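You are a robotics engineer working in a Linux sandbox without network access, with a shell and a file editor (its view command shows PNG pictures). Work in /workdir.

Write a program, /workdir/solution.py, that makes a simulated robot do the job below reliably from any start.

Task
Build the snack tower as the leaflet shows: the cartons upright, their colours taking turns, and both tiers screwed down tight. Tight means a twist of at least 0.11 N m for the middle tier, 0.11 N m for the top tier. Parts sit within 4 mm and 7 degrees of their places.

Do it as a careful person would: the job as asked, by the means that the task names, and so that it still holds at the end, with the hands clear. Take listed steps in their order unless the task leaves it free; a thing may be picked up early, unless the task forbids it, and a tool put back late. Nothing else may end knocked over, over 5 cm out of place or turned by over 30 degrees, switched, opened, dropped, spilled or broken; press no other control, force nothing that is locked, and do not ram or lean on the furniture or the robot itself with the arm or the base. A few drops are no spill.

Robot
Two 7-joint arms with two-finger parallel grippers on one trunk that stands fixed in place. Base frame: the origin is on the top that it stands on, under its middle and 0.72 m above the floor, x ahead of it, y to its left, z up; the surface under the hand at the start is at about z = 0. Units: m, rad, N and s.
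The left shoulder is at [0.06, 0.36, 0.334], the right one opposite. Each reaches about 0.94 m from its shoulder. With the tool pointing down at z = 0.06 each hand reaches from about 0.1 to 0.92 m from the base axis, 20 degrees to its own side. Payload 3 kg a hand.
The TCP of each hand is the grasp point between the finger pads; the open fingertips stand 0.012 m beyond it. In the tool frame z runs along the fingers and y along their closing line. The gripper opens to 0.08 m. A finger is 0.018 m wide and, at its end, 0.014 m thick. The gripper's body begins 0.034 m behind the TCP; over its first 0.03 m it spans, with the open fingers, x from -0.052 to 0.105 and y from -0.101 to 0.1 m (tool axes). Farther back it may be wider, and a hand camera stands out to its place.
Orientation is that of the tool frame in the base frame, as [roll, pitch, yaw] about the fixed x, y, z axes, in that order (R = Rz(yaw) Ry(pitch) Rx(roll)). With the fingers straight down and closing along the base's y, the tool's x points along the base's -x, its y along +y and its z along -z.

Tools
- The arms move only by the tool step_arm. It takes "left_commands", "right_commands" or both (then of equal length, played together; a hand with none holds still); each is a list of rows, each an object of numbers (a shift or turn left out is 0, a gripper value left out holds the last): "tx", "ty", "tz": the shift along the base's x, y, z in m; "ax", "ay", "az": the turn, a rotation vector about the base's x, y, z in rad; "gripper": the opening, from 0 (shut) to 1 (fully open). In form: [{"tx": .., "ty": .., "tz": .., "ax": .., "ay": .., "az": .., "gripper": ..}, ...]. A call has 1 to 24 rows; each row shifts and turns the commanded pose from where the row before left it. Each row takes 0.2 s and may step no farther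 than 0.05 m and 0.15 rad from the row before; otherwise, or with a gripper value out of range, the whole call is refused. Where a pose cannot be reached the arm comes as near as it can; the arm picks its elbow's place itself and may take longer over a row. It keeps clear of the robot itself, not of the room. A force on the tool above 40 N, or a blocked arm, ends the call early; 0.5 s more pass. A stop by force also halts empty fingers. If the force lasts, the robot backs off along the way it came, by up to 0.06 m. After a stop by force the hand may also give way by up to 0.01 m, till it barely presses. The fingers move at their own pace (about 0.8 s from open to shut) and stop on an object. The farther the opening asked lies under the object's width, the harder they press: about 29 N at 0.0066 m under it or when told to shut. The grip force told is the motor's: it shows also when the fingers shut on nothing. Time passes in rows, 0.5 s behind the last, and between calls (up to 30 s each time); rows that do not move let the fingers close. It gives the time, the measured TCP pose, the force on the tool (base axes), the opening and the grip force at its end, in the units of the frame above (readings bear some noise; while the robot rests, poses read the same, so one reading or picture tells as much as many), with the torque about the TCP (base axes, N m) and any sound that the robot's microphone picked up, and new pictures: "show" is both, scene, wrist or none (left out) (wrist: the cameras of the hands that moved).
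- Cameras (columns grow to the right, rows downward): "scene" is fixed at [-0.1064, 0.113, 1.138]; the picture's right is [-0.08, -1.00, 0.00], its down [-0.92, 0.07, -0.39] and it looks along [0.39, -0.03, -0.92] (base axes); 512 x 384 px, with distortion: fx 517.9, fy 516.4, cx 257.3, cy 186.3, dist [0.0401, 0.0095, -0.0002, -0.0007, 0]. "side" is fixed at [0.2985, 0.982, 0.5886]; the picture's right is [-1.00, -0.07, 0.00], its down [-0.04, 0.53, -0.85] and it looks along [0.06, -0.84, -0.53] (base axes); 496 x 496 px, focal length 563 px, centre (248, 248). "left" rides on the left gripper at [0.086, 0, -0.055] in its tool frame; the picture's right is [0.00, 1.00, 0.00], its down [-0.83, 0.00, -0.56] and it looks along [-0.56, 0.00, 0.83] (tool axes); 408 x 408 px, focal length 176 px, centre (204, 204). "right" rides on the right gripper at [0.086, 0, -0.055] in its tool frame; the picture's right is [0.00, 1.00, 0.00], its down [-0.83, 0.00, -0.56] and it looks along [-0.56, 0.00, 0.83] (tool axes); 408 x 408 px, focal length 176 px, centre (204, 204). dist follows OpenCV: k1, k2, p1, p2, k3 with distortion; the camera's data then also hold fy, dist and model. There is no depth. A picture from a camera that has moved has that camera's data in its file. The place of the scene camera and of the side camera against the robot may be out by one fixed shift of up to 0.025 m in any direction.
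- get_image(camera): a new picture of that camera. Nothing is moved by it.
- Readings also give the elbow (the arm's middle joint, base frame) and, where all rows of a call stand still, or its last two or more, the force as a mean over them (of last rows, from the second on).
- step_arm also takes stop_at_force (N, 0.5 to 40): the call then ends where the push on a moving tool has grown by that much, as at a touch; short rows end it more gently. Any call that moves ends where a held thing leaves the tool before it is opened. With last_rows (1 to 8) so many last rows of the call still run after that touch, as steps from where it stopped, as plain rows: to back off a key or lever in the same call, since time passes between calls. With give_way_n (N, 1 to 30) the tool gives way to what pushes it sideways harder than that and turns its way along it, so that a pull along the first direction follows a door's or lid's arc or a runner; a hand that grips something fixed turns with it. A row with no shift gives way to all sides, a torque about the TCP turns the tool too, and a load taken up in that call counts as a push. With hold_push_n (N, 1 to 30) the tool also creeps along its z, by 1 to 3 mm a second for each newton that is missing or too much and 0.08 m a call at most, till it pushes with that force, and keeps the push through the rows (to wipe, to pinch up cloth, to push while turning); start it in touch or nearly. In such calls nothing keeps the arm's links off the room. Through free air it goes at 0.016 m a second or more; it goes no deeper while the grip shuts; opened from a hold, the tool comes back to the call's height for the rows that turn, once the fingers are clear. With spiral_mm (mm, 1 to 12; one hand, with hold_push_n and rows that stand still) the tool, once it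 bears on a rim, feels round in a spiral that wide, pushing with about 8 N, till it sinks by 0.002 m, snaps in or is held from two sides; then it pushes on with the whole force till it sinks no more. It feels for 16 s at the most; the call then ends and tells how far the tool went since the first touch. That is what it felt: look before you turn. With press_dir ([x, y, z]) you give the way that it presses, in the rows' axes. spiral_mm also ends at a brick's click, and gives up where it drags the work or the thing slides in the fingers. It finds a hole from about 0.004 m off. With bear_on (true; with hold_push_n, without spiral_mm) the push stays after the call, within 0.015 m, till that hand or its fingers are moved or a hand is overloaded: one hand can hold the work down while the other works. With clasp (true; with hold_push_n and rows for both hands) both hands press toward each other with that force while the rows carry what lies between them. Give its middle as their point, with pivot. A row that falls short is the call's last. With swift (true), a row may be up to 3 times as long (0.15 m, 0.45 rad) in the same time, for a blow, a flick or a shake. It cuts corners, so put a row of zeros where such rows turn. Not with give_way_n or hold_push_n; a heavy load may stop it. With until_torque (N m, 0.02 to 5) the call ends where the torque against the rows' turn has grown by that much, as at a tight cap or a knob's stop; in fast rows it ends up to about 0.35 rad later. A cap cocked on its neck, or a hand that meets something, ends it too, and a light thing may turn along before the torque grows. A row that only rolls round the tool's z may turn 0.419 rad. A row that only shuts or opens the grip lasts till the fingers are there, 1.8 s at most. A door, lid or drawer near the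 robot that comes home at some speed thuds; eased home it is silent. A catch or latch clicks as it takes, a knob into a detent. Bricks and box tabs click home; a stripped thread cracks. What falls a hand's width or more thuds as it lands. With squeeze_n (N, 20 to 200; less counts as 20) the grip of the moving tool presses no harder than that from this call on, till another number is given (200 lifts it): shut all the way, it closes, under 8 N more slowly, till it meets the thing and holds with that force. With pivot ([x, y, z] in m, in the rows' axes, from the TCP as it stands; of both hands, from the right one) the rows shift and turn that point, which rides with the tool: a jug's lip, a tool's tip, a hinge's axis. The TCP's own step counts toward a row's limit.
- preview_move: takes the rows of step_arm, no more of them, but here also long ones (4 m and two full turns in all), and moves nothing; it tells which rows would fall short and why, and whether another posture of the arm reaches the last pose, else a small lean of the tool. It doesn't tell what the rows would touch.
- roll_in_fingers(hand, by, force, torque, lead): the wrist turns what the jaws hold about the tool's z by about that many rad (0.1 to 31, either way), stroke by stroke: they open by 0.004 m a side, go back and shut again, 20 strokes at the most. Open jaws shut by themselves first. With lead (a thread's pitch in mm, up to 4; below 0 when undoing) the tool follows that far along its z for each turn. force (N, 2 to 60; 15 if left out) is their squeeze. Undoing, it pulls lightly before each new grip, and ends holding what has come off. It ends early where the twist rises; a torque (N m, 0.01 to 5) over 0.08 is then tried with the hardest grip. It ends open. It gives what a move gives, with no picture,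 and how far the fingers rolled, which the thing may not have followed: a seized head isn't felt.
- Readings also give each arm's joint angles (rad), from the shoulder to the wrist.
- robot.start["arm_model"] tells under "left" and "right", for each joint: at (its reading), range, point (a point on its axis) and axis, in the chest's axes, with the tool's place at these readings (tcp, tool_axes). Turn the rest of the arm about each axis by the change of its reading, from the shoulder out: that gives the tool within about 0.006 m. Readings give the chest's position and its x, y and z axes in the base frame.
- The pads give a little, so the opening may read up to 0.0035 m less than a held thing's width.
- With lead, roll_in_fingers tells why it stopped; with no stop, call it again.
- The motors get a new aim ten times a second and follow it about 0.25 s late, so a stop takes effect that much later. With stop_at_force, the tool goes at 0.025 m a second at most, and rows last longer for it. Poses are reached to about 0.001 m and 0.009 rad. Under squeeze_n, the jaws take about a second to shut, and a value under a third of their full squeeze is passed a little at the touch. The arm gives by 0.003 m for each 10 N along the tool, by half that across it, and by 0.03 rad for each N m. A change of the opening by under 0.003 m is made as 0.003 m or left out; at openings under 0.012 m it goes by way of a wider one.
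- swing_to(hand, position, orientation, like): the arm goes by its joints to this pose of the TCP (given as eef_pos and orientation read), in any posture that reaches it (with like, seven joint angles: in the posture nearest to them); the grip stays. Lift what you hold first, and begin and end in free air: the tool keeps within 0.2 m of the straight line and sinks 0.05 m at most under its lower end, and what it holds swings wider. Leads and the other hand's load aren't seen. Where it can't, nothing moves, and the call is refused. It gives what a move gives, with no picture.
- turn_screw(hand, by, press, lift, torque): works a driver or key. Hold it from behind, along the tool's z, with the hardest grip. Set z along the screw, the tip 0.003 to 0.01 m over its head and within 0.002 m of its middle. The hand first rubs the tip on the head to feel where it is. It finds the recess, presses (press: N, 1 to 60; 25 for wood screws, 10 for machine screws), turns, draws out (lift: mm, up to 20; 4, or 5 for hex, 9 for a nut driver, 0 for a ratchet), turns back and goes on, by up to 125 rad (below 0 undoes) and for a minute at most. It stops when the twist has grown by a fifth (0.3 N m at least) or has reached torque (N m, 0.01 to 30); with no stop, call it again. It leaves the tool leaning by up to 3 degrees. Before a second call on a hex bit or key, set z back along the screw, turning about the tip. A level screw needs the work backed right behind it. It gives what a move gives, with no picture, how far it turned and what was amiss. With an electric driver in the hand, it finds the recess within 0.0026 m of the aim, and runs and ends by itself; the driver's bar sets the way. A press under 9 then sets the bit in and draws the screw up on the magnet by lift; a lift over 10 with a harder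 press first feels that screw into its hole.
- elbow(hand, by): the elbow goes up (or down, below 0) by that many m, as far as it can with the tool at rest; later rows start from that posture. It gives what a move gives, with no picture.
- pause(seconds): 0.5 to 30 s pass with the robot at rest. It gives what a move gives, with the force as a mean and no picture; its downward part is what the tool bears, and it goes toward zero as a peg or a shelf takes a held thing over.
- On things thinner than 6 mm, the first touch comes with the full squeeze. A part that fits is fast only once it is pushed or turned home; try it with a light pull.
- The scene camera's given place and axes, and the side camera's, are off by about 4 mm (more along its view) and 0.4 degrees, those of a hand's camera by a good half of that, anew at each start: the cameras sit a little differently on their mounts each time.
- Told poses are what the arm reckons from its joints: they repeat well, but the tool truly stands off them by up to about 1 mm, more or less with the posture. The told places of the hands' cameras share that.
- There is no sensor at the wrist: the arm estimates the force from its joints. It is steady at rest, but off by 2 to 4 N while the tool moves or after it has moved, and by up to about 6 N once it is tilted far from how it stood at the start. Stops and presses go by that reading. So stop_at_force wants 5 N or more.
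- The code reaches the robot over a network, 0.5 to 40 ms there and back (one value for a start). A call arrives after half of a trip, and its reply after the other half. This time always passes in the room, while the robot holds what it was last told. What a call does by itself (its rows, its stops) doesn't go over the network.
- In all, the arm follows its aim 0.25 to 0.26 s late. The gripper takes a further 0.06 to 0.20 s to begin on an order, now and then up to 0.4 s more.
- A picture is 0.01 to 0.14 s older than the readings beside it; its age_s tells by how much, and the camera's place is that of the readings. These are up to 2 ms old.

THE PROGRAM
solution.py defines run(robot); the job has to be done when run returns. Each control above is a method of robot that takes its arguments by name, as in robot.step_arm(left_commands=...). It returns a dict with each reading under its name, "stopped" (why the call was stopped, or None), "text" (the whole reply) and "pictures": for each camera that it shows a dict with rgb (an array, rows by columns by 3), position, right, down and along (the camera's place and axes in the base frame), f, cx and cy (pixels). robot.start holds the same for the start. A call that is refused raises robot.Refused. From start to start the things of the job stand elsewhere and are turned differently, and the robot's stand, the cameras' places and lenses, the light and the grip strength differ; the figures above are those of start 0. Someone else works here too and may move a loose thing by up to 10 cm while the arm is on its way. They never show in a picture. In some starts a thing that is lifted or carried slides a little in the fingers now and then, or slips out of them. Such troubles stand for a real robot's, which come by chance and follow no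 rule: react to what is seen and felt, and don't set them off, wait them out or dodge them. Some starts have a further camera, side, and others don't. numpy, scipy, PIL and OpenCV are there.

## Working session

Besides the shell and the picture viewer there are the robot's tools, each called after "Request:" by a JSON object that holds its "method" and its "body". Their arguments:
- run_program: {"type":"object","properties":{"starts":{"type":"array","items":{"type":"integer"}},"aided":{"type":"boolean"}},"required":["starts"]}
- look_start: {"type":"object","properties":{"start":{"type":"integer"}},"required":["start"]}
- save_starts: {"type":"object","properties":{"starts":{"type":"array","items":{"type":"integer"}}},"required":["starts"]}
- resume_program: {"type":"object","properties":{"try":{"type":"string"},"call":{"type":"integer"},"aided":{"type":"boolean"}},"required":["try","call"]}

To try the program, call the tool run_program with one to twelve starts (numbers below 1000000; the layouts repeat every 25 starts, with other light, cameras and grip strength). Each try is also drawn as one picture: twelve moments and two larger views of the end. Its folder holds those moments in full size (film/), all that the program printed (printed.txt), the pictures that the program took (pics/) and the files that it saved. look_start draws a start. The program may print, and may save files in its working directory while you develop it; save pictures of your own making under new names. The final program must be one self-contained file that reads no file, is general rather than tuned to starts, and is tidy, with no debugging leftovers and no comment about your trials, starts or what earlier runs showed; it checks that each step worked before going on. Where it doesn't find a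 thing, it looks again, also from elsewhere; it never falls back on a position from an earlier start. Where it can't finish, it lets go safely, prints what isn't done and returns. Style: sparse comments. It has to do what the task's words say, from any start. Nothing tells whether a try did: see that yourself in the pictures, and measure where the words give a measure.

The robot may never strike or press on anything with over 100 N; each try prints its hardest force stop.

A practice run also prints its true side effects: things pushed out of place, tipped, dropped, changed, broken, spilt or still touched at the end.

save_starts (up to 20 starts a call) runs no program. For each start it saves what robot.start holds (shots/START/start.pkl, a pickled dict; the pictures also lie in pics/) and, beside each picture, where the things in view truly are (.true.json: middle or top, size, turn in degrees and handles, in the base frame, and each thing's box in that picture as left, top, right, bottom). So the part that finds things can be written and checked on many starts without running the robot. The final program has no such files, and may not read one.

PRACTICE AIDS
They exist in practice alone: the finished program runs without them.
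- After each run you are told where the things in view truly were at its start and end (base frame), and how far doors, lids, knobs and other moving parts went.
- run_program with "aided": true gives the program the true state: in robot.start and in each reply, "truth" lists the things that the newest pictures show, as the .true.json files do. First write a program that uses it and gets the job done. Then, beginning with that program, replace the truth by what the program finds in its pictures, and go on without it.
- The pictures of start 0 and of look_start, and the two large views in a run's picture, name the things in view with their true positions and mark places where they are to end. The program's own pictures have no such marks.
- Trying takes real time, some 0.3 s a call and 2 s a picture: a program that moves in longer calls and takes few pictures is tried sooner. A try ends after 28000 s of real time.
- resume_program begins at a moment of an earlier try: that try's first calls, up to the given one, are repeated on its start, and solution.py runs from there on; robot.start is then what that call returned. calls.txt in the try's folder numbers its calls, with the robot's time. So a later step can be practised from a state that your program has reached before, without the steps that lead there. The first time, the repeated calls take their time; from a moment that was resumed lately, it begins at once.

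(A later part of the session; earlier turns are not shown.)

```bash
cd /workdir && cat src/s8_robot.py && cat src/s6_plan.py
```

```text
# ---------------------------------------------------------------- driving the robot

class Setback(Exception):
    """A step went otherwise than planned; the job goes on from what is seen next."""


class Refusal(Setback):
    """A move could not be made."""


class Arms:
    def __init__(self, robot):
        self.robot, self.reading = robot, dict(robot.start)
        self.bias = {hand: np.zeros(6) for hand in HANDS}
        self.skew = {hand: np.eye(4) for hand in HANDS}

    def call(self, name, **arguments):
        try:
            reply = getattr(self.robot, name)(**arguments)
        except self.robot.Refused as refusal:
            raise Refusal(f'{name} was refused: {refusal}') from None
        self.reading.update(reply)
        return reply.get('stopped')

    def play(self, hand, rows, **options):
        return self.call('step_arm', **{f'{hand}_commands': rows}, **options)

    def q(self, hand):
        return np.array(self.reading[f'{hand}_joint angles'])

    def width(self, hand):
        return self.reading[f'{hand}_width']

    def told(self, hand):
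        roll, pitch, yaw = self.reading[f'{hand}_orientation']
        return at(*self.reading[f'{hand}_eef_pos']) @ rz(yaw) @ ry(pitch) @ rx(roll)

    def tool(self, hand):
        """The tool's pose as its camera's data have it."""
        return nudged(self.told(hand), self.bias[hand])

    def picture(self, hand):
        self.call('get_image', camera=hand)
        picture, other = self.reading['pictures'][hand], OTHER[hand]
        blockers = join(moved(grown(hand_solids(self.width(hand))[:6], 0.002), self.tool(hand)), *FOOT.values(),
                        arm_solids(other, self.q(other)[None], hand_solids(self.width(other)))[0])
        view = View(picture, blockers, self.skew[hand])
        self.bias[hand] = offset(view.tool, self.told(hand))
        return picture, view

    def step(self, goals, shift, spin=0.1, **options):
        """Straight moves of one hand or both in rows of at most that size; tells why they stopped, if they did."""
        ways = {hand: offset(goal, self.tool(hand)) for hand, goal in goals.items()}
        count = max(int(max(norm(way[:3]) / shift, norm(way[3:]) / spin)) + 1 for way in ways.values())
        for left in range(count, 0, -24):
            rows = {f'{hand}_commands': [row(way / count)] * min(left, 24) for hand, way in ways.items()}
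            if stopped := self.call('step_arm', **rows, **options):
                return stopped
        return None

    def feel(self, hand, start, goal, force=6.0):
        """Gets onto the line between two poses and creeps along it till its end or a touch; gives the way left."""
        way, direction = offset(goal, self.tool(hand)), unit(pos(goal - start))
        along = np.r_[direction * (way[:3] @ direction), 0, 0, 0]
        count = int(np.clip(norm(along) / 0.0028 + 1, 1, 22))
        rows = [row((way - along) / 2)] * 2 + [row(along / count)] * count
        self.play(hand, rows, stop_at_force=force)
        return pos(goal - self.tool(hand)) @ direction

    def grip(self, hand, width, squeeze=20):
        if width == 0 or abs(width - self.width(hand)) > 0.001:
            self.play(hand, [{'gripper': float(np.clip(width / 0.08, 0, 1))}], squeeze_n=squeeze)

    def swing(self, hand, q, start=None):
        """Goes to a posture by the joints, in pieces that stay near a straight line and that the robot accepts."""
        start = self.q(hand) if start is None else start
        path = pos(tool_at(hand, np.linspace(start, q, 13)))
        bulge, sag = norm(path - np.linspace(path[0], path[-1], 13)).max(), path[::12, 2].min() - path[:, 2].min()
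        if bulge < 0.15 and sag < 0.035:
            with contextlib.suppress(Refusal):
                return self.swing_at_once(hand, q)
        if np.abs(q - start).max() < 0.25:
            return self.arrive(hand, tool_at(hand, q), self.step({hand: tool_at(hand, q)}, 0.012))
        self.swing(hand, (start + q) / 2, start)
        return self.swing(hand, q, (start + q) / 2)

    def swing_at_once(self, hand, q):
        T = nudged(tool_at(hand, q), -self.bias[hand])
        angles = np.array([np.arctan2(T[2, 1], T[2, 2]), -np.arcsin(np.clip(T[2, 0], -1, 1)), heading(T)])
        stopped = self.call('swing_to', hand=hand, position=pos(T).tolist(), orientation=angles.tolist(), like=q.tolist())
        self.arrive(hand, tool_at(hand, q), stopped)

    def arrive(self, hand, T, stopped):
        if stopped:
            raise Setback(stopped)
        if norm(pos(T - self.tool(hand))) > 0.01:
            raise Refusal('a swing fell short')


def row(step):
    return dict(zip(('tx', 'ty', 'tz', 'ax', 'ay', 'az'), map(float, step)))


# ---------------------------------------------------------------- grasps

# The tool's pose in a thing's frame, the width it holds, how much more it needs to get there, and how poor a hold it is.
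GRASP = np.dtype([('T', float, (4, 4)), ('width', float), ('spare', float), ('cost', float)])
FROM_PAD = DOWN @ at(z=-0.003)
PICK_PLAY, PUT_PLAY, PUSH_PLAY = (0.003, 0.008), (0.0025, 0.0045), (0.004,)
PAD_POINTS = np.stack(mesh(np.linspace(-0.0075, 0.0075, 6), [0], np.linspace(-0.0045, 0.0105, 6)), 1)


def grasp_rows(kind, T, width, cost, spare=0.0):
    rows = np.zeros(len(T), GRASP)
    rows['T'], rows['width'], rows['spare'], rows['cost'] = T, width, spare, cost
    rows = rows[rows['cost'] < 4]
    return rows[clearance(moved(hand_solids(width)[6:], rows['T']), SHAPES[kind].solids) > 0.007]


def carton_grasps(kind):
    found = []
    for frame in (np.eye(4), rz(np.pi / 2), rx(np.pi / 2), rx(-np.pi / 2)):
        half = np.abs(CARTONS[kind] @ axes(frame)) / 2
        if half[1] > 0.03:
            continue
        spots = [h - np.array([0.011, 0.006] if h > 0.015 else [0.006, 0.002]) for h in half[::2]]
        x, z, pitch = mesh(*[np.r_[0, s, -s] for s in spots], np.arange(-180, 180, 10) * DEG)
        local = at(x, 0, z) @ ry(pitch) @ FROM_PAD
        bearing = np.clip((half - np.abs(apply(local, PAD_POINTS))).min(2) / 0.003 + 0.5, 0, 1).mean(1)
        T = frame @ local
        found.append(grasp_rows(kind, T, 2 * half[1], 2 * (1 - bearing) + 9 * (bearing < 0.5) + 15 * np.abs(x)))
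    return np.concatenate(found)


def post_grasps(kind, width, heights):
    z, pitch = mesh(heights, np.arange(-50, 51, 10) * DEG)
    return grasp_rows(kind, at(z=z) @ ry(pitch) @ FROM_PAD, width, np.abs(pitch) + 50 * (z - heights[0]))


def hoop_grasps():
    yaw, pitch, flip = mesh(np.arange(-150, 151, 15) * DEG, np.arange(-30, 31, 15) * DEG, [0, np.pi])
    T = rz(yaw) @ at(0, HOOP_RADIUS, 0.014) @ ry(pitch) @ rz(flip) @ FROM_PAD
    return grasp_rows('hoop', T, 0.002, 4 * np.abs(pitch) + 1.5 * np.abs(np.cos(3 * yaw)) + 0.5 * np.abs(np.sin(yaw)))


def dipped(T, tool, hoop, angle):
    """A pose turned about its own origin so that the hoop's side away from the tool goes down."""
    return nudged(T, np.r_[0, 0, 0, angle * unit(cross(hoop[:3, 2], pos(hoop - tool)))])


def lollipop_grasps(T, ground):
    """By the head or by the stick; fingers that come askew open wider and turn it as they shut."""
    def from_above(spot, lowest):
        yaw, pitch, low = mesh(np.arange(0, 360, 6) * DEG, np.arange(-60, 61, 10) * DEG, lowest)
        rise = 0.009 * (np.cos(pitch) + np.abs(np.sin(pitch))) + low
        G = inv(T) @ at(*spot) @ at(z=rise) @ rz(yaw) @ ry(pitch) @ FROM_PAD
        return G, np.arcsin(np.minimum(np.abs(G[:, 2, 1]), 0.99)), rise

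    G, skew, rise = from_above(pos(T), np.array([0.003, 0.0055, 0.0092]) - HEAD)
    neck = np.maximum((0.009 * np.sin(skew) + 0.004) / np.cos(skew) - HEAD, 0)
    costs = 3 * np.sin(skew) ** 2 + (rise / 0.0055) ** 2 + 9 * (skew > 0.96) + 9 * (rise > 0.0077)
    found = [grasp_rows('lollipop', G, 2 * HEAD, costs, 2 * neck)]
    for along, low in ((0.034, -0.0037), (0.046, -0.0025)):
        spot = pos(T @ at(z=-along))
        G, skew, _ = from_above(spot, [max(low, ground(spot) + 0.0018 - spot[2])])
        costs = 30 * along + skew ** 2 + 9 * (skew > 1.1) + 9 * (np.abs(G[:, 2, 2]) > 0.75)
        found.append(grasp_rows('lollipop', G, 0.0036, costs, 0.02 * np.tan(skew)))
    return np.concatenate(found)


def unsure(grasps):
    """Which grasps of a lollipop leave it open where the stick points."""
    return (grasps['spare'] > 0.001) | (grasps['width'] < HEAD)


def roller_poses(T, face):
    """Shut fingertips on a lollipop's head: their end or its edge lies in a plane, trailing along that one's x."""
    yaw, tilt = mesh(np.arange(4) * np.pi / 2, np.arange(-45, 46, 15) * DEG)
    across = np.where(np.cos(2 * yaw) > 0, 0.012, 0.009)
    tips = at(*pos(T)) @ face @ at(z=HEAD + 0.0015) @ rx(tilt) @ at(across - 0.019, across * np.sign(tilt))
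    return grasp_rows('lollipop', inv(T) @ tips @ rz(yaw) @ DOWN @ at(z=-0.012), 0, 100 * across + np.abs(tilt), -2 * PUSH_PLAY[0])


def pusher_poses(thing, way, ground):
    """Shut fingers behind a thing, in the form of grasps."""
    leans = np.array([0, 20, -20, 40, -40]) * DEG
    yaw, pitch, roll, high, behind = mesh(np.arange(4) * np.pi / 2, leans, leans, [0.004, 0.0115], [0.014, 0.02, 0.028])
    T = at(*pos(thing.T)) @ way @ at(-extent(thing.solids[:1], way[None, None, :3, 0])[0, 0] - behind)
    T = T @ rz(yaw) @ ry(pitch) @ rx(roll) @ DOWN @ at(z=-0.008)
    corners = np.stack(mesh([-0.009, 0.009], [-0.0145, 0.0145], [0.012]), 1)
    T = raised(T, ground + high - apply(T, corners)[..., 2].min(1))
    touching = clearance(moved(hand_solids(0)[:6], T), thing.solids) < 0.003
    cost = 30 * behind + 60 * high + 0.5 * (np.abs(pitch) + np.abs(roll)) + 9 * touching
    return grasp_rows(thing.kind, inv(thing.T) @ T, 0, cost, -2 * PUSH_PLAY[0])


GRASPS = {kind: carton_grasps(kind) for kind in CARTONS}
GRASPS.update(middle=post_grasps('middle', 0.03, [0.051]), top=post_grasps('top', 0.04, [0.023, 0.028]), hoop=hoop_grasps())


def alike(kind, poses):
    """Poses together with all those in which the thing looks the same."""
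    count = {'hoop': 1, 'middle': 12, 'top': 12, 'lollipop': 24}.get(kind, 2)
    return (poses[..., None, :, :] @ around(count)).reshape(-1, 4, 4)


# ---------------------------------------------------------------- planning

HOVER = 0.09
# The hoop goes out of round in a squeeze, so it is carried canted in a gap between the pads.
HOOP_GAP, CANT = 0.005, 14 * DEG
SHUT_HAND = join(hand_solids(0)[:6], grown(hand_solids(0)[6:], 0.003))


def hand_at(T, width):
    """The hand's solids, with some room to spare round its body, for poses and openings."""
    solids = moved(SHUT_HAND, T)
    spread = (T[..., :3, 1] * np.asarray(width)[..., None] / 2)[..., None, :]
    solids['T'][..., :3, :3, 3] += spread
    solids['T'][..., 3:6, :3, 3] -= spread
    return solids


def room_solids(left_edge):
    return join(block((-1, 1), (-1.5, 1.5), (-0.2, 0)), block((0.705, 1), (-1.5, 1.5), (0, 1.5)), POLE,
                block((-1, 1), (left_edge + 0.015, 1.5), (0, 0.1)), block((-1, 1), (-1.5, left_edge - TABLE_WIDTH), (0, 1.5)))


class Space:
    """What one arm has to keep clear of."""

    def __init__(self, hand, solids, other_q=PARKED):
        self.hand = hand
        other_arm = grown(arm_solids(OTHER[hand], other_q[None], SHUT_HAND)[0], 0.02)
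        self.solids = join(solids, other_arm, FOOT[OTHER[hand]], ball(pos(SHOULDER[OTHER[hand]]), 0.125))
        # The robot keeps a margin round its feet, which doesn't hold for a load.
        self.bare = join(solids, other_arm, *[foot[:2] for foot in FOOT.values()])

    def room(self, q, carried, limit=0.02):
        arm, load = np.split(arm_solids(self.hand, q, carried), [len(LINK_BALLS) + len(SHUT_HAND)], 1)
        arm['grow'][:, :len(LINK_BALLS)] += 0.006
        pairs = (arm[:, 8:], self.solids), (arm[:, FIRST_FOREARM_BALL:], FOOT[self.hand]), (load, self.bare)
        return np.min([clearance(moving, fixed, limit) for moving, fixed in pairs if moving.size], 0)

    def line(self, q, goal, carried):
        """The posture after a straight move to a pose, if the arm can make it without a touch."""
        path = follow(self.hand, q, goal)
        return path[-1] if path is not None and self.room(path[1:], carried, 0.002).min() > 0.0005 else None

    def swings(self, a, b, carried, least):
        q = np.linspace(a, b, int(np.abs((b - a) * [1, 1, 1, 1, 0.5, 0.5, 0.3]).max() / 0.04) + 3)
        return self.room(q[1:-1], carried, least + 0.001).min() >= least

    def hover(self, q, carried):
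        """A posture above this one that a single swing joins to it, or None."""
        T = tool_at(self.hand, q)
        away = at(*0.05 * unit(min((pos(T - shoulder) * (1, 1, 0) for shoulder in SHOULDER.values()), key=norm)))
        for goal in (raised(T, HOVER), raised(T, HOVER / 3) @ at(z=-HOVER), away @ raised(T, HOVER)):
            above = eased(self.hand, q, goal)
            if self.swings(q, above, carried, 0.002) and self.room(above[None], carried)[0] > 0.008:
                return above
        return None

    def retreats(self, q):
        T = tool_at(self.hand, q)
        home = unit(pos(SHOULDER[self.hand] - T) * (0.5, 1, 0))
        shifts = 0.06 * UP, 0.14 * UP, 0.24 * UP, 0.06 * UP + 0.13 * home, (0, 0.12 * np.sign(home[1]), 0)
        folded = np.r_[q[0], READY[1:6], q[6]], np.r_[q[0], PARKED[1:4], q[4:]], np.r_[PARKED[:4], q[4:]]
        return [eased(self.hand, q, at(*shift) @ T) for shift in shifts] + list(folded)

    def route(self, start, end, carried):
        """Postures to swing through from one to another, or None."""
        room = self.room(np.array([start, end]), carried, 0.023).min()
        least = room - min(0.003, abs(room) / 2)
        if self.swings(start, end, carried, least):
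            return [end]
        vias = [self.retreats(q) for q in (start, (start + end) / 2, end)]
        ways = [[start] + [q for q in way if q is not None] + [end] for way in itertools.product(*[[None] + v for v in vias])]
        ways.sort(key=lambda way: (np.abs(np.diff(way, axis=0)).max(1) + 0.5).sum() + 4 * tool_at(self.hand, np.array(way))[:, 2, 3].max())
        for margin in (least, min(least, 0.004)):
            known = {}
            for way in ways:
                for a, b in zip(way, way[1:]):
                    if (id(a), id(b)) not in known:
                        known[id(a), id(b)] = self.swings(a, b, carried, margin)
                    if not known[id(a), id(b)]:
                        break
                else:
                    return way[1:]
        return None


class Visit:
    """A hand at a thing: the thing's pose, the grasp, the play beside each pad and the arm's postures."""

    def __init__(self, hand, kind, T, grasp, play):
        self.hand, self.kind, self.T, self.grasp = hand, kind, T, grasp
        self.opening = grasp['width'] + grasp['spare'] + 2 * play
        self.tool, self.load = T @ grasp['T'], moved(SHAPES[kind].solids, inv(grasp['T']))
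        self.lift = 0.04 if kind == 'lollipop' and lean(T) < 0.3 else 0.026 + 0.15 * lean(T) * (kind == 'hoop')
        backs = np.arange(0.015, 0.051, 0.005)
        free = clearance(moved(block((-0.01, 0.01), (-0.03, 0.03), (-0.03, 0.012)), at(z=-backs)), self.load) > 0.004
        self.back = at(z=-backs[free.argmax() if free.any() else -1])
        self.q = self.empty_hover = self.laden_hover = self.cost = None

    def reach(self, space):
        """Looks for a posture from which the arm can leave, both with the thing and without."""
        T, fingers = self.tool, hand_at(np.eye(4), self.opening)
        options = postures(self.hand, T)[:30]
        options = options[space.room(options, fingers[6:], 0.003) > 0.001] if len(options) else options
        for _ in range(3):
            if not len(options):
                break
            self.q, options = options[0], options[np.abs(options - options[0]).max(1) > 0.4]
            ends = space.line(self.q, T @ self.back, fingers), space.line(self.q, raised(T, self.lift), fingers)
            if self.kind == 'hoop':
                ends += space.line(self.q, dipped(raised(T, 0.01), T, self.T, -CANT), hand_at(np.eye(4), 0)[6:]),
            if all(end is not None for end in ends):
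                self.empty_hover, self.laden_hover = space.hover(ends[0], fingers), space.hover(ends[1], join(fingers, self.load))
                if self.empty_hover is not None and self.laden_hover is not None:
                    return True
        return False


class Station:
    """The costs of holding a thing at some poses, by hand, pose and grasp; checked only as far as needed."""

    def __init__(self, kind, grasps, poses, solids, plays, costs, mishaps):
        self.kind, self.grasps, self.poses, self.plays = kind, grasps, poses, plays
        self.solids = join(solids, *FOOT.values())
        self.spaces = [Space(hand, solids) for hand in HANDS]
        along = apply(placed(poses, 0), grasps['T'][:, :3, 2])
        tilt = np.arccos(np.clip(-along[..., 2], -1, 1))
        wrist = apply(poses, pos(grasps['T'])) - FLANGE[2, 3] * along
        reach = np.array([norm(wrist - pos(SHOULDER[hand])) for hand in HANDS])
        self.cost = 0.6 * tilt ** 2 + 6 * (reach - 0.48) ** 2 + 8 * np.maximum(0.32 - reach, 0) + costs
        for hand, tool in mishaps:
            away = norm(wrist - pos(tool @ inv(FLANGE))) + norm(apply(poses, pos(grasps['T'] @ MOUNT)) - pos(tool @ MOUNT))
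            self.cost[HANDS.index(hand)] += np.exp(-(away / 0.1) ** 2)
        self.cost[(tilt > 95 * DEG) | (reach < 0.16) | (reach > 0.79)] = np.inf
        self.play, self.visits = np.zeros(tilt.shape), {}
        self.best = self.cost.min(1)

    def fit_hand(self, p, g):
        tools, width = self.poses[p] @ self.grasps['T'][g], self.grasps['width'][g] + self.grasps['spare'][g]
        room = np.zeros((len(self.plays), len(p)))
        for k, play in enumerate(self.plays):
            wanted = room[k - 1] >= self.plays[k - 1] if k else np.ones(len(p), bool)
            room[k, wanted] = clearance(hand_at(tools[wanted], width[wanted] + 2 * play), self.solids, min(play, 0.005))
        self.play[p, g], room = np.array(self.plays)[room.argmax(0)], room.max(0)
        self.cost[:, p, g] += np.where(room < 0.0008, np.inf, 2 * (np.maximum(0.004 - room, 0) / 0.003) ** 2)
        self.best[:, np.unique(g)] = self.cost[:, :, np.unique(g)].min(1)

    def fit_arm(self, h, p, g):
        visit = self.visits[h, p, g] = Visit(HANDS[h], self.kind, self.poses[p], self.grasps[g], self.play[p, g])
        self.cost[h, p, g] += max(awkwardness(visit.q) - 1, 0) if visit.reach(self.spaces[h]) else np.inf
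        visit.cost, self.best[h, g] = self.cost[h, p, g], self.cost[h, :, g].min()

    def settled(self, h, g, elsewhere):
        """Checks the most promising visit with this hand and grasp a step further; gives it once it has passed."""
        p = self.cost[h, :, g].argmin()
        if not self.play[p, g]:
            near = np.union1d(np.argsort((self.best + elsewhere).min(0))[:300], [g])
            total = np.where(self.play[:, near] > 0, np.inf, (self.cost[:, :, near] + elsewhere[:, None, near]).min(0))
            total[p, near == g] = -1
            order = np.argsort(total, axis=None)[:min(300, np.isfinite(total).sum())]
            self.fit_hand(order // len(near), near[order % len(near)])
            return None
        if (h, p, g) not in self.visits:
            self.fit_arm(h, p, g)
        return self.visits[h, p, g] if np.isfinite(self.cost[h, p, g]) else None

    def ban(self, T):
        self.cost[:, (np.abs(self.poses[:, :3, 2:] - T[:3, 2:]) < 0.001).all((1, 2))] = np.inf
        self.best = self.cost.min(1)


class InHand:
    """Stands in for the station of a thing that is held already, and for the visit there."""
    cost = 0.0

    def __init__(self, hand, grasps):
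        self.grasps, self.best = grasps, np.where(np.array(HANDS)[:, None] == hand, np.zeros(len(grasps)), np.inf)

    def settled(self, *_):
        return self


Move = namedtuple('Move', 'thing start end cost purpose stroke', defaults=['aside', None])


def best_move(thing, source, target, most=np.inf):
    """The cheapest pair of visits that takes a thing from one station to another."""
    move = None
    for count in range(1000):
        total = source.best + target.best + source.grasps['cost']
        h, g = np.unravel_index(total.argmin(), total.shape)
        if not total[h, g] < (move.cost - 0.01 * count if move else most):
            break
        start = source.settled(h, g, target.best + source.grasps['cost'])
        end = start and target.settled(h, g, source.best + source.grasps['cost'])
        if end and (cost := start.cost + end.cost + source.grasps['cost'][g]) < (move.cost if move else most):
            move = Move(thing, start, end, cost)
    return move


def watch_postures(hand, solids, other_arm, marks):
    """Postures from which a hand's camera sees some marks, one above the other, closely and from sides well apart."""
    space, fingers, found = Space(hand, join(solids, other_arm.ravel())), hand_at(np.eye(4), 0.08), []
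    blockers = join(grown(solids, 0.007 * (solids['grow'] != 0)), other_arm[1, :-11], other_arm[1, -5:])
    far, rise, roll, high = mesh([0.13, 0.16, 0.2], np.array([0, 15, 30]) * DEG, np.arange(8) * np.pi / 4, [0.1, 0.35, 0.6])
    for side in around(18):
        tools = at(*marks[1]) @ side @ ry(np.pi / 2 + rise) @ at(z=-far) @ rz(roll) @ rx(-high) @ inv(MOUNT)
        x, y, z = np.moveaxis(apply(inv(tools @ MOUNT), marks), -1, 0)
        shown = ((np.abs(x) < z) & (-z < y) & (y < np.where(np.abs(x) < 0.3 * z, 0.65, -0.22) * z)).all(1)
        roomy = clearance(moved(fingers, tools), space.solids, 0.03) > 0.022
        costs, options = np.where(shown & roomy, 12 * far + tools[:, 2, 2], np.inf), []
        for k in [k for k in np.argsort(costs)[:30] if costs[k] < 3]:
            eye = pos(tools[k] @ MOUNT)
            if not blocked(eye, marks, blockers).any():
                arm_behind = blocked(eye, eye + 6 * (marks[1:3] - eye), other_arm[1]).mean()
                options += [(costs[k] + arm_behind + awkwardness(q), q, side[:3, 0]) for q in postures(hand, tools[k])[:1]]
        options.sort(key=lambda option: option[0])
        found += itertools.islice((option for option in options if space.room(option[1][None], fingers, 0.03)[0] > 0.02), 2)
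    choices = [(sum(post[0] - 9 for post in posts) + sum(0.3 * np.abs(a[1] - b[1]).max() + 0.7 / (1.001 - abs(a[2] @ b[2]))
                                                         for a, b in itertools.combinations(posts, 2)), posts)
               for count in (0, 2, 3) for posts in itertools.combinations(found, count)]
    return [post[1] for post in min(choices, key=lambda choice: choice[0])[1]]


def outlooks(solids, carried, points, weights, views):
    """Hands and postures, best first, whose cameras show most of some weighted points from sides not yet taken."""
    def shown(cameras):
        local = apply(inv(cameras), points)
        x, y, z = np.moveaxis(local, -1, 0)
        return (np.abs(x) < z) & (-z < y) & (y < 0.2 * z) & (norm(local) < 0.38)

    earlier = [(unit(pos(view.T) - points), shown(view.T)) for view in views]
    weights = weights * 0.4 ** sum(seen for _, seen in earlier)
    centre = points[(np.exp(-(norm(points[:, None] - points) / 0.12) ** 2) @ weights * weights).argmax()]
    yaw, tilt = mesh(np.arange(0, 360, 45) * DEG, np.array([-15, 10, 35]) * DEG)
    options = []
    for eye in centre + np.vstack([0.24 * UP, 0.21 * UP + 0.13 * around(8)[:, :3, 0], 0.19 * UP + 0.21 * around(8)[:, :3, 0]]):
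        gains = weights * ~blocked(eye, points, solids, 0.8)
        for direction, seen in earlier:
            gains = gains * np.where(seen, np.clip(norm(unit(eye - points) - direction) / 0.6, 0, 1), 1)
        tools = at(*eye) @ rz(yaw) @ ry(tilt) @ DOWN @ at(*-pos(MOUNT))
        gains = shown(tools @ MOUNT) @ (gains / norm(points - eye)) * np.cos(tilt)
        options += [(gain * liking, hand, T) for gain, T in zip(gains, tools) for hand, liking in zip(carried, (1, 0.6))]
    spaces = {hand: Space(hand, solids) for hand in carried}
    for _, hand, T in sorted(options, key=lambda option: -option[0]):
        q = postures(hand, T)[:1]
        if len(q) and awkwardness(q[0]) < 1.2 and spaces[hand].room(q, carried[hand], 0.04)[0] > 0.03:
            yield hand, q[0]
```

```bash
cd /workdir && cat src/s7_scene.py
```

```text
# ---------------------------------------------------------------- the scene and what to do next

COUNTS = {'base': 1, 'hoop': 1, 'middle': 1, 'top': 1, 'holder': 1, 'parts board': 1, 'carton board': 1,
          'leaflet': 1, 'teal': 3, 'red': 3, 'pink': 2, 'yellow': 2, 'lollipop': 3, 'side table': 1}
# The parts of a step, what carries them, their seats on it, and how far above a seat they enter and are let go.
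Step = namedtuple('Step', 'kinds carrier seats entry release')
STEPS = (Step(('red', 'teal'), 'base', raised(BASE_POCKETS, BIG[2] / 2), POCKET_DEPTH, 0.0),
         Step(('hoop',), 'base', around(6) @ at(z=0.032) @ rz(np.pi), 0.076, 0.0745),
         Step(('middle',), 'base', at(z=[BASE_SEAT]), SCREW, 0.0045),
         Step(('pink', 'yellow'), 'middle', raised(MIDDLE_POCKETS, SMALL[2] / 2), POCKET_DEPTH, 0.0),
         Step(('top',), 'middle', at(z=[MIDDLE_SEAT]), SCREW, 0.0045),
         Step(('lollipop',), 'top', raised(HOLES, STICK - HOLE_DEPTH), HOLE_DEPTH, 0.007))
STEP_OF = {kind: step for step in STEPS for kind in step.kinds}
FLOORS = {'base': 0.0, 'middle': BASE_SEAT, 'top': BASE_SEAT + MIDDLE_SEAT}


def merged(things):
    """One shape of several things, in the frame of the first."""
    shape, edges, count = Shape(things[0].shape.solids), [], 0
    for thing in things:
        T, e = inv(things[0].T) @ thing.T, thing.shape.edges.copy()
        e['p'], e['owner'] = apply(T, e['p']), e['owner'] + count
        for name in ('tangent', 'a', 'b'):
            e[name] = e[name] @ axes(T).T
        edges.append(e)
        count += len(thing.shape.solids)
    shape.solids, shape.edges = moved(solids_of(things), inv(things[0].T)), np.concatenate(edges)
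    shape.radius = norm(shape.edges['p']).max() + HEAD
    return shape


class Scene:
    def __init__(self):
        self.things, self.mishaps = [], []

    def of(self, *kinds):
        return [thing for thing in self.things if thing.kind in kinds]

    def tower(self):
        return self.of('base') + [thing for thing in self.things if thing.seated]

    def loose(self, kinds=STEP_OF):
        return [thing for thing in self.of(*kinds) if not thing.seated and not thing.doubted]

    def in_doubt(self):
        return [thing for thing in self.things if thing.doubted]

    def missing(self):
        counts = {kind: count - sum(not thing.doubted for thing in self.of(kind)) for kind, count in COUNTS.items()}
        return {kind: count for kind, count in counts.items() if count}

    def undone(self, kind):
        return COUNTS[kind] - sum(thing.seated and thing.tight for thing in self.of(kind))

    def step(self):
        return next((step for step in STEPS if any(map(self.undone, step.kinds))), None)

    def due(self):
        return [thing for thing in self.of(*self.step().kinds) if not (thing.seated and thing.tight)] if self.step() else []

    def start_afresh(self):
        self.mishaps = []
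        for thing in self.things:
            thing.times_set_aside = 0
        for thing in self.due():
            thing.doubted, thing.views = True, []

    def solids(self, *without):
        return solids_of([thing for thing in self.things if thing not in without and not thing.doubted])

    def left_edge(self):
        if self.of('side table'):
            return self.of('side table')[0].T[1, 3]
        ys = [thing.T[1, 3] for thing in self.things]
        return (max(ys) + min(ys) + TABLE_WIDTH) / 2

    def obstacles(self, *without):
        """What a hand has to keep clear of; lollipops in their holes give way a little."""
        things = [grown(thing.solids, -0.003 * (thing.seated and thing.kind == 'lollipop'))
                  for thing in self.things if thing not in without]
        return join(room_solids(self.left_edge()), *things)

    def ground(self, points):
        height = np.zeros(points.shape[:-1])
        for board in self.of('parts board', 'carton board'):
            local = np.abs((points - pos(board.T)) @ axes(board.T))
            height = np.maximum(height, BOARD * (local < board.shape.solids['half'][0])[..., :2].all(-1))
        return height

    # Keeping up with the pictures

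    def candidates(self, kind, wanted, views):
        others, height = self.solids(), 0.07 * (1 + sum(thing.kind in FLOORS for thing in self.tower()))
        if kind in CARTONS or kind == 'lollipop':
            return find_painted(kind, wanted, views, others, max(height, 0.14), self.free_seats(kind))
        if kind == 'hoop':
            return [find_hoop(views, others, self.free_seats(kind))]
        return [(find_round if kind in FLOORS else find_straight)(kind, views, others)]

    def find_missing(self, views, held=None):
        if len(self.tower()) > 1 and any(thing.doubted and thing.kind in FLOORS for thing in self.tower()):
            self.find_tower(views, outline_matches('base', views, join(), 0, [0], count=1)[0] @ around(60))
        for kind, wanted in self.missing().items():
            for thing in self.candidates(kind, wanted, views):
                if thing.quality > (0.45 if thing.shape.radius < 0.15 else 0.25):
                    stale = sorted((old for old in self.of(kind) if old.doubted), key=lambda old: norm(pos(old.T - thing.T)))
                    for old in stale[:1]:
                        thing.times_set_aside = old.times_set_aside
                        if norm(pos(old.T - thing.T)) < 0.005:
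                            thing.false_alarms, thing.turned, thing.tight = old.false_alarms + 1, old.turned, old.tight
                    self.things = [old for old in self.things if old not in stale[:1]] + [thing]
        for thing in [thing for kind in STEP_OF for thing in self.loose([kind]) if thing is not held]:
            self.read_print(thing)
            self.try_seat(thing)

    def read_print(self, thing):
        if thing.kind in CARTONS:
            evidence = print_evidence(thing, thing.views, self.solids(thing)) + thing.right_way_up
            thing.T, thing.right_way_up = thing.T @ ry(np.pi * (evidence < 0)), min(abs(evidence), 0.15)

    def find_tower(self, views, guesses):
        tower = self.tower()
        shape, others = merged(tower), self.solids(*tower)
        views = best_views(views, pos(guesses[0]), 3)
        T = max((fit_pose(shape, T, views, others, (4, 2), weight=LEVEL) for T in guesses), key=lambda fit: fit[1])[0]
        T, quality = fit_pose(shape, T, views, others, weight=LEVEL)
        if quality > 0.45:
            self.set_pose(tower[0], T)
            for thing in tower:
                thing.doubted, thing.views = False, list(views)

    def settle_tier(self, tier, view):
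        """Finds how a tier and the tower under it are turned after the screwing."""
        seat = STEP_OF[tier.kind].seats[0]
        tier.seated, tier.views, tier.T = False, [view], self.carrier(tier.kind).T @ seat
        self.find_tower([view], self.of('base')[0].T @ rz(np.arange(-40, 11, 5) * DEG))
        for _ in range(2):
            tier.T = with_best_heading(tier)
            self.refine(tier, view)
        tier.seated, tier.T = True, placed(level(tier.T), pos(self.carrier(tier.kind).T @ seat))

    def check(self, view, *without):
        """Doubts the things that a new view should show but doesn't."""
        for thing in self.things:
            lost = thing.doubted and not thing.views
            if lost or thing in without or thing.shape.radius > 0.15 or norm(pos(thing.T - view.T)) > 0.38:
                continue
            others = self.solids(thing)
            if len(open_edges(view, thing.shape, thing.T, others, 9999)['p']) > 0.2 * len(thing.shape.edges):
                quality = fit_pose(thing.shape, thing.T, [view], others, (4, 2), weight=spread_of(0.001, 0.03))[1]
                thing.false_alarms += thing.doubted and quality >= 0.55
                thing.doubted = quality < (0.55 if thing.doubted else 0.3 / 2 ** thing.false_alarms)
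                thing.views = thing.views[-5:] + [view] * (quality > 0.45)

    def resting_poses(self, thing, views):
        """A thing's pose put down on what is close under it; at a board's edge that is either of two levels."""
        main, ray = thing.solids[:1 + (thing.kind in FLOORS)], unit(pos(thing.T - views[-1].T))
        floors = np.unique(self.ground(pos(thing.T) + 0.008 * around(4)[:, :3, 0]))
        gaps = (main['T'][:, 2, 3] - extent(main, UP[None, None])[:, 0]).min() - floors
        gap = min([*gaps] + [off[2] for off in pos(thing.T - self.free_seats(thing.kind)) if norm(off) < 0.008], key=abs)
        if len(gaps) > 1 and len(views) > 2 and abs(gap) < 0.005 and ray[2] < -0.5:
            return at(*np.outer(ray / ray[2], -gaps)) @ thing.T
        return [raised(thing.T, -gap)] if abs(gap) < 0.0035 else []

    def refine(self, thing, view=None):
        """Fits a thing to its views, to the latest alone if it has shifted since the others."""
        def fit(views, windows):
            if thing in self.tower():
                prior = raised(thing.T, FLOORS[thing.kind] - thing.T[2, 3])
                return fit_pose(thing.shape, thing.T, views, others, windows, prior, LEVEL)
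            fits = [fit_pose(thing.shape, T, views, others, windows, T, spread_of((0.02, 0.02, 0.0005), 0.05))
                    for T in self.resting_poses(thing, views)]
            fits = fits or [fit_pose(thing.shape, thing.T, views, others, windows, thing.T, spread_of(0.005, 0.1))]
            return max(fits, key=lambda found: found[1])

        others = self.solids(thing)
        if view:
            shown, facing = (len(open_edges(view, thing.shape, thing.T, solids, 9999)['p']) for solids in (others, join()))
            if shown < max(20, 0.07 * len(thing.shape.edges)):
                return
            T, quality = fit([view], (7, 4, 2.5, 1.5))
            if shown < 0.7 * facing and 0.15 < quality < 0.55:
                return
            thing.doubted = quality < 0.4
            if thing.doubted:
                return
            thing.views = [old for old in thing.views if old is not view][-3:] + [view]
            if differ(T, thing.T, 0.0025, 0.08):
                common = fit(thing.views, (4, 2.5, 1.5))[0]
                if fit_pose(thing.shape, common, [view], others, (1.5,), weight=spread_of(0.0003, 0.005))[1] > quality - 0.07:
                    T = common
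                else:
                    thing.views = [view]
            self.set_pose(thing, T)
        T, thing.quality = fit(thing.views, (2.5, 1.5, 1.5))
        self.set_pose(thing, T)
        if thing.kind == 'hoop':
            thing.T = with_best_heading(thing)

    def set_pose(self, thing, T):
        if thing in self.tower():
            shift = raised(level(T), FLOORS[thing.kind] - T[2, 3]) @ inv(thing.T)
            for part in self.tower():
                part.T = shift @ part.T
        else:
            thing.T = level(T) if thing.kind not in CARTONS and lean(T) < 2 * DEG else T

    # Seats

    def carrier(self, kind):
        return self.of(STEP_OF[kind].carrier)[0]

    def free_seats(self, kind):
        """The seats that a kind of part may take next: colours take turns, and the bow goes before a red carton."""
        step = STEP_OF.get(kind)
        if not step or not any(thing.kind == step.carrier for thing in self.tower()):
            return np.zeros((0, 4, 4))
        seats = self.carrier(kind).T @ step.seats
        free = np.ones(len(seats), bool)
        for thing in self.tower():
            apart = np.arange(len(seats)) - norm(pos(seats @ at(y=-0.06 * (kind == 'hoop')) - thing.T)).argmin()
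            if thing.kind in step.kinds:
                free &= (apart != 0) & ((kind not in CARTONS) | (apart % 2 == (thing.kind != kind)))
            if (kind, thing.kind) == ('hoop', 'red'):
                free &= apart % 2 == 0
        return seats[free]

    def try_seat(self, thing):
        for seat in self.free_seats(thing.kind):
            error = inv(seat) @ thing.T
            turned = thing.kind in CARTONS and abs(error[1, 0]) > 0.11
            high = error[2, 3] - 0.005 * (thing.kind in TIERS)
            if norm(pos(error)[:2]) < (0.007 if thing.kind == 'lollipop' else 0.0045) and -0.008 < high < 0.004:
                if lean(error) < (10 if thing.kind == 'lollipop' else 6) * DEG and not turned:
                    thing.seated, thing.T = True, seat @ rz(heading(error) * (thing.kind not in CARTONS))

    # Choosing a move

    def station(self, thing, grasps, poses, plays, costs=0.0, without=()):
        return Station(thing.kind, grasps, poses, self.obstacles(thing, *without), plays, costs, self.mishaps)

    def source(self, thing, T=None, without=()):
        T = thing.T if T is None else T
        if thing.kind == 'lollipop':
            return self.station(thing, lollipop_grasps(T, self.ground), T[None], PICK_PLAY, without=without)
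        return self.station(thing, GRASPS[thing.kind], alike(thing.kind, T), PICK_PLAY, without=without)

    def grasp_cost(self, thing, T=None, without=(), most=7):
        source = self.source(thing, T, without)
        move = best_move(thing, source, source, most)
        return move.cost if move else np.inf

    def to_seat(self, thing, source, most=np.inf):
        seats = self.free_seats(thing.kind)
        seats = seats[clearance(moved(thing.shape.solids, seats), self.solids(thing, *self.tower())) > 0.001]
        if STEP_OF[thing.kind] is not self.step() or not len(seats):
            return None
        G, poses = source.grasps['T'], alike(thing.kind, raised(seats, STEP_OF[thing.kind].release))
        if thing.kind in TIERS:
            costs = np.where(G[:, 2, 2] < -0.997, 0, np.inf)
        elif thing.kind == 'lollipop':
            # A hand keeps to its own side and begins with the far hole.
            leftward = poses[:, 1, :3] @ G[:, :3, 2].T + 100 * (poses[:, 1, 3:] - poses[:, 1, 3].mean())
            costs = np.where(unsure(source.grasps), np.inf, [leftward - leftward.min(), leftward.max() - leftward])
        else:
            # The foot has to show in the hand's camera.
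            costs = 2 * np.maximum(G[:, 2, 0], 0) + np.where(G[:, 2, 0] > 0.6, np.inf, 0)
        move = best_move(thing, source, self.station(thing, source.grasps, poses, PUT_PLAY, costs), most)
        return move and move._replace(purpose='seat')

    def regrip(self, tier):
        grasps = GRASPS[tier.kind][GRASPS[tier.kind]['T'][:, 2, 2] < -0.997]
        station = self.station(tier, grasps, alike(tier.kind, tier.T), PICK_PLAY)
        move = best_move(tier, station, station)
        return move and move._replace(purpose='tighten')

    def free_spots(self, thing, count=7):
        span = 0.05 if thing.kind == 'lollipop' else thing.shape.radius
        spots = np.stack(mesh(np.arange(0.22, 0.6, 0.02), self.left_edge() - np.arange(0.12, TABLE_WIDTH - 0.15, 0.02), [0]), 1)
        heights = self.ground(spots[:, None] + (span + 0.004) * around(12)[:, :3, 0])
        spots = (spots + heights[:, :1] * UP)[np.ptp(heights, axis=1) == 0]
        others = self.obstacles(thing, *self.of('parts board', 'carton board', 'side table'))[1:]
        room = clearance(moved(drum(span, 0, 0.12), at(*spots.T)), others, 0.09)
        radius = np.min([norm((spots - pos(T))[:, :2]) for T in SHOULDER.values()], 0)
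        costs = 15 * (0.09 - room) + norm(spots - pos(thing.T)) + 10 * np.maximum(0.33 - radius, 0)
        costs, chosen = costs + 50 * (room < 0.005), []
        for k in np.argsort(costs):
            if len(chosen) < count and (norm(spots[chosen] - spots[k]) > 0.09).all():
                chosen.append(k)
        return spots[chosen], np.where(costs < 50, costs, np.inf)[chosen]

    def rests(self, thing, grasps, upright=False):
        """A station of poses at free spots; lying ones cost more where the hand can't lean over their top end."""
        stances = [np.eye(4)]
        if thing.kind in CARTONS:
            stances += [] if upright else list(rx(np.pi / 2) @ around(4))
            stances = [raised(T, np.abs(T[2, :3]) @ CARTONS[thing.kind] / 2) for T in stances]
        if thing.kind == 'lollipop':
            rolls = rz(np.arctan2(thing.T[2, 1], -thing.T[2, 0])) @ around(36 if len(grasps) < 3 else 1)
            stances = [at(0.02, 0, HEAD + drop) @ ry(82.2 * DEG) @ roll for drop in (0, 0.003) for roll in rolls]
        spots, costs = self.free_spots(thing)
        poses = (at(*spots.T)[:, None, None] @ around(12)[:, None] @ np.array(stances)).reshape(-1, 4, 4)
        leaning = at(*pos(poses).T) @ rz(np.arctan2(poses[:, 1, 2], poses[:, 0, 2])) @ at(0.03, 0, 0.03) @ ry(0.8) @ DOWN
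        hemmed_in = clearance(moved(join(SHUT_HAND[6:], ball((0, 0, -0.24), 0.1)), leaning), self.obstacles(thing)) < 0.003
        reach = np.min([np.abs(norm(pos(leaning @ inv(FLANGE) - T)) - 0.5) for T in SHOULDER.values()], 0)
        costs = np.repeat(costs, 12 * len(stances)) + (lean(poses) > 1) * (3 + 4 * hemmed_in + 15 * np.maximum(reach - 0.1, 0))
        return self.station(thing, grasps, poses, PUT_PLAY, costs[:, None])

    def aside(self, thing, source):
        """A move to a free spot, if possible to one from which the thing can go on toward its seat."""
        target, moves = self.rests(thing, source.grasps), []
        while len(moves) < 6 and (move := best_move(thing, source, target)):
            onward = self.source(thing, move.end.T)
            if STEP_OF[thing.kind] is not self.step() or self.to_seat(thing, onward, 4.5):
                return move
            moves.append((move, onward))
            target.ban(move.end.T)
        for move, onward in moves:
            if best_move(thing, onward, self.rests(thing, onward.grasps, upright=True)):
                return move
        return moves[0][0] if moves else None

    def turn(self, carton):
        """Fingers set askew round a carton, which turn it to suit the hand as they shut."""
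        found, grasps = [], GRASPS[carton.kind]
        for T, angle in itertools.product(alike(carton.kind, carton.T), np.array([12, -12, 24, -24, 34, -34]) * DEG):
            tools = T @ grasps['T']
            about = at(*pos(tools).T) @ rz(angle) @ at(*-pos(tools).T)
            askew = grasps.copy()
            askew['T'], askew['spare'], askew['cost'] = inv(carton.T) @ about @ tools, 0.039 * abs(angle), grasps['cost'] + abs(angle)
            fingers = hand_at(askew['T'], askew['width'] + askew['spare'] + 2 * PUSH_PLAY[0])
            room = clearance(moved(carton.shape.solids, raised(inv(about) @ T, 0.002)), self.obstacles(carton))
            found.append(askew[(np.abs(tools[:, 2, 1]) < 0.2) & (room > -0.003) & (clearance(fingers, carton.shape.solids) > 0.002)])
        station = self.station(carton, np.concatenate(found), carton.T[None], PUSH_PLAY)
        move = best_move(carton, station, station, 9) if len(station.grasps) else None
        return move and move._replace(purpose='turn')

    def way_to_room(self, thing):
        """Places round a thing, and from each how far it would have to slide to where a hand fits over it."""
        reach, solids = np.arange(-50, 51) * 0.005, join(self.obstacles(thing), *FOOT.values())
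        shifts = at(*mesh(reach, reach))
        free = clearance(moved(thing.solids[:1], raised(shifts, 0.002)), solids, 0.001) > -0.003
        places, source = pos(shifts @ thing.T), self.source(thing)
        tools, grasps = (source.poses[:, None] @ source.grasps['T']).reshape(-1, 4, 4), np.tile(source.grasps, len(source.poses))
        tried = free & (np.arange(len(free)) % 8 == 0) & np.all([norm(places - pos(T)) > 0.39 for T in SHOULDER.values()], 0)
        left = np.full(len(free), 0.4)
        for k in np.argsort(grasps['cost'] + 100 * grasps['spare'] + 10 * tools[:, 2, 2] - 100 * tools[:, 2, 3])[:8]:
            hands = hand_at(shifts[tried] @ tools[k], np.full(tried.sum(), grasps['width'][k] + 0.008))
            left[np.flatnonzero(tried)[clearance(hands, solids, 0.003) > 0.002]] = 0
        steps = -0.005 * np.hypot(*np.mgrid[-1:2, -1:2])
        for _ in range(80):
            left = np.where(free, ndimage.grey_erosion(left.reshape(len(reach), -1), structure=steps).ravel(), 0.4)
        return places[free], left[free]

    def push(self, thing):
        """A straight push with shut fingers to where the thing is easier to grasp, or on the way there."""
        best, lengths = Move(thing, None, None, 25), np.arange(1, 21) * 0.01
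        places, left = self.way_to_room(thing)
        fans = (rz(np.arctan2(thing.T[1, 2], thing.T[0, 2])) @ around(24))[:, None] @ rz(np.array([0, 3, -3, 6, -6]) * DEG)
        for fan in fans[5:20] if thing.kind == 'lollipop' else fans:
            poses = fan[:, None] @ at(lengths) @ inv(fan)[:, None] @ thing.T
            room = np.array([clearance(moved(thing.shape.solids[:1], raised(T, 0.002)), self.obstacles(thing)) for T in poses])
            runs = np.cumprod(room > -np.minimum(0.05 * lengths, 0.003) - 0.001, 1).sum(1)
            way, poses, stops = fan[runs.argmax()], poses[runs.argmax()], [k for k in (2, 4, 7, 11, 15, 19) if k < runs.max()]
            pushers = pusher_poses(thing, way, self.ground(pos(thing.T))) if stops else []
            source = len(pushers) and self.station(thing, pushers, thing.T[None], PUSH_PLAY)
            if not source or not best_move(thing, source, source):
                continue
            for k in stops:
                move = best_move(thing, source, self.station(thing, pushers, poses[k:k + 1], PUSH_PLAY), best.cost - 15 * lengths[k])
                if move and source.spaces[HANDS.index(move.end.hand)].line(move.start.q, move.end.tool, SHUT_HAND) is not None:
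                    cost = move.cost + 15 * lengths[k] + 60 * max(min(0.16, thing.T[0, 3]) - poses[k, 0, 3], 0)
                    further = left[norm(places - pos(poses[k])).argmin()]
                    cost += min(self.grasp_cost(thing, poses[k], most=min(7, best.cost - cost)), 8 + 30 * further)
                    best = min(best, move._replace(cost=cost, purpose='push'), key=lambda move: move.cost)
        return best if best.start else None

    def roll(self, lollipop):
        """A stroke over the head that rolls it round the stick's end, toward where it is easier to grasp."""
        T, best = lollipop.T, Move(lollipop, None, None, 30)
        end = at(*pos(T @ at(z=-STICK)))
        for sense in (1, -1):
            way = rz(np.arctan2(T[1, 2], T[0, 2]) + sense * 96 * DEG)
            poses, to_go = end @ rz(sense * 0.11 * np.arange(1, 15)) @ inv(end) @ T, np.inf
            room = clearance(moved(lollipop.shape.solids[:1], raised(poses, 0.003)), self.obstacles(lollipop))
            for k, rolled in enumerate(poses[np.minimum.accumulate(room) > -0.001][1::2]):
                lying = raised(rolled, self.ground(pos(rolled)) + HEAD - rolled[2, 3])
                to_go = min(to_go, 1.5 * k + self.grasp_cost(lollipop, lying, most=min(7, to_go - 1.5 * k)))
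            for slant in np.array([0, 15, -15, 30, -30, 40, 52]) * DEG:
                rollers, extra = roller_poses(T, way @ ry(slant)), to_go + 4 * abs(slant)
                strokes = at(*pos(way @ ry(slant / 2) @ at([0, 0.03])).T)
                ends = [self.station(lollipop, rollers, stroke @ T[None], PUSH_PLAY) for stroke in strokes]
                if move := best_move(lollipop, *ends, best.cost - extra):
                    best = move._replace(cost=move.cost + extra, purpose='roll')
        return best if best.start else None

    def way_out(self, lollipop):
        """A frame on the ground under a lollipop's stick, its x across the stick and toward the freer side."""
        T, spot = lollipop.T, pos(lollipop.T @ at(z=-0.032))
        ways = at(*spot[:2], self.ground(spot)) @ rz(np.arctan2(T[1, 2], T[0, 2]) + np.array([100, -100]) * DEG)
        return ways[clearance(moved(ball((0.05, 0, 0.05), 0), ways), join(self.obstacles(lollipop), *FOOT.values()), 0.1).argmax()]

    def rake(self, lollipop):
        """A move that sets another lollipop's stick behind this one's, where the fingers can't get."""
        over, beside = mesh(np.arange(0, 46, 15) * DEG, np.arange(-30, 31, 15) * DEG)
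        poses = alike('lollipop', self.way_out(lollipop) @ at(-0.008 - 0.01 * over, 0, 0.002) @ ry(over) @ rx(beside) @ at(z=STICK))
        moves = []
        for other in [other for other in self.of('lollipop') if other is not lollipop]:
            source = self.source(other)
            blocked_poses = clearance(moved(other.shape.solids, raised(poses, 0.002)), self.solids(other)) < 0.001
            costs = np.where(blocked_poses[:, None] | unsure(source.grasps), np.inf, lean(poses)[:, None] + 2 * other.seated)
            moves.append(best_move(other, source, self.station(other, source.grasps, poses, PUT_PLAY, costs)))
        move = min(filter(None, moves), key=lambda move: move.cost, default=None)
        return move and move._replace(purpose='rake', stroke=0.055 * self.way_out(lollipop)[:3, 0])

    def burden(self, thing):
        """How much of the other loose things lies or leans on this one."""
        others = [other for other in self.loose() if other is not thing]
        covered = clearance(moved(thing.shape.solids, raised(thing.T, np.array([0.01, 0.03]))), solids_of(others)).min() < -0.003
        slanted = [other for other in others if other.kind in CARTONS and np.abs(other.T[2, :3]).max() < 0.99]
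        return 9 * covered + 2 * (clearance(thing.solids[None], solids_of(slanted))[0] < 0.003)

    def next_move(self):
        due = sorted(self.due(), key=self.burden)
        if due[0].seated:
            return self.regrip(due[0])
        sources = {thing: self.source(thing) for thing in due}
        moves = [self.to_seat(thing, sources[thing]) for thing in due]
        best = min(filter(None, moves), default=None,
                   key=lambda move: move.cost + self.burden(move.thing) - 1.5 * (lean(move.thing.T) > 0.5))
        if best and best.cost + self.burden(best.thing) < 6.5:
            return best
        for thing in due:
            if self.burden(thing) < 9 and np.isfinite(self.grasp_cost(thing)) and thing.times_set_aside < 2:
                if move := self.aside(thing, sources[thing]):
                    return move
        return best or next(filter(None, map(self.make_room, due)), None)

    def make_room(self, thing):
        """A move that frees a thing: of a neighbour if those are what is in the way, else of the thing where it lies."""
        def clear_away(others):
            return next(filter(None, (self.aside(other, self.source(other)) for other in others)), None)

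        hemmed_in = self.burden(thing) >= 9 or not np.isfinite(self.grasp_cost(thing))
        around_it = thing.solids if hemmed_in else solids_of(self.tower())
        gaps = {other: clearance(around_it[None], other.solids, 0.1)[0] for other in self.loose() if other is not thing}
        near, move = [other for other in sorted(gaps, key=gaps.get) if gaps[other] < 0.1 and other.times_set_aside < 3], None
        if np.isfinite(self.grasp_cost(thing, without=near)):
            move = clear_away(sorted(near, key=lambda other: np.isinf(self.grasp_cost(thing, without=[other]))))
        if hemmed_in and thing.kind == 'lollipop' and thing.T[2, 3] < 0.04:
            move = move or self.roll(thing) or self.rake(thing)
        if hemmed_in:
            move = move or clear_away(other for other in near if gaps[other] < 0.02)
            move = move or thing.kind in CARTONS and self.turn(thing) or self.push(thing) or clear_away(near)
        return move or clear_away([thing])
```

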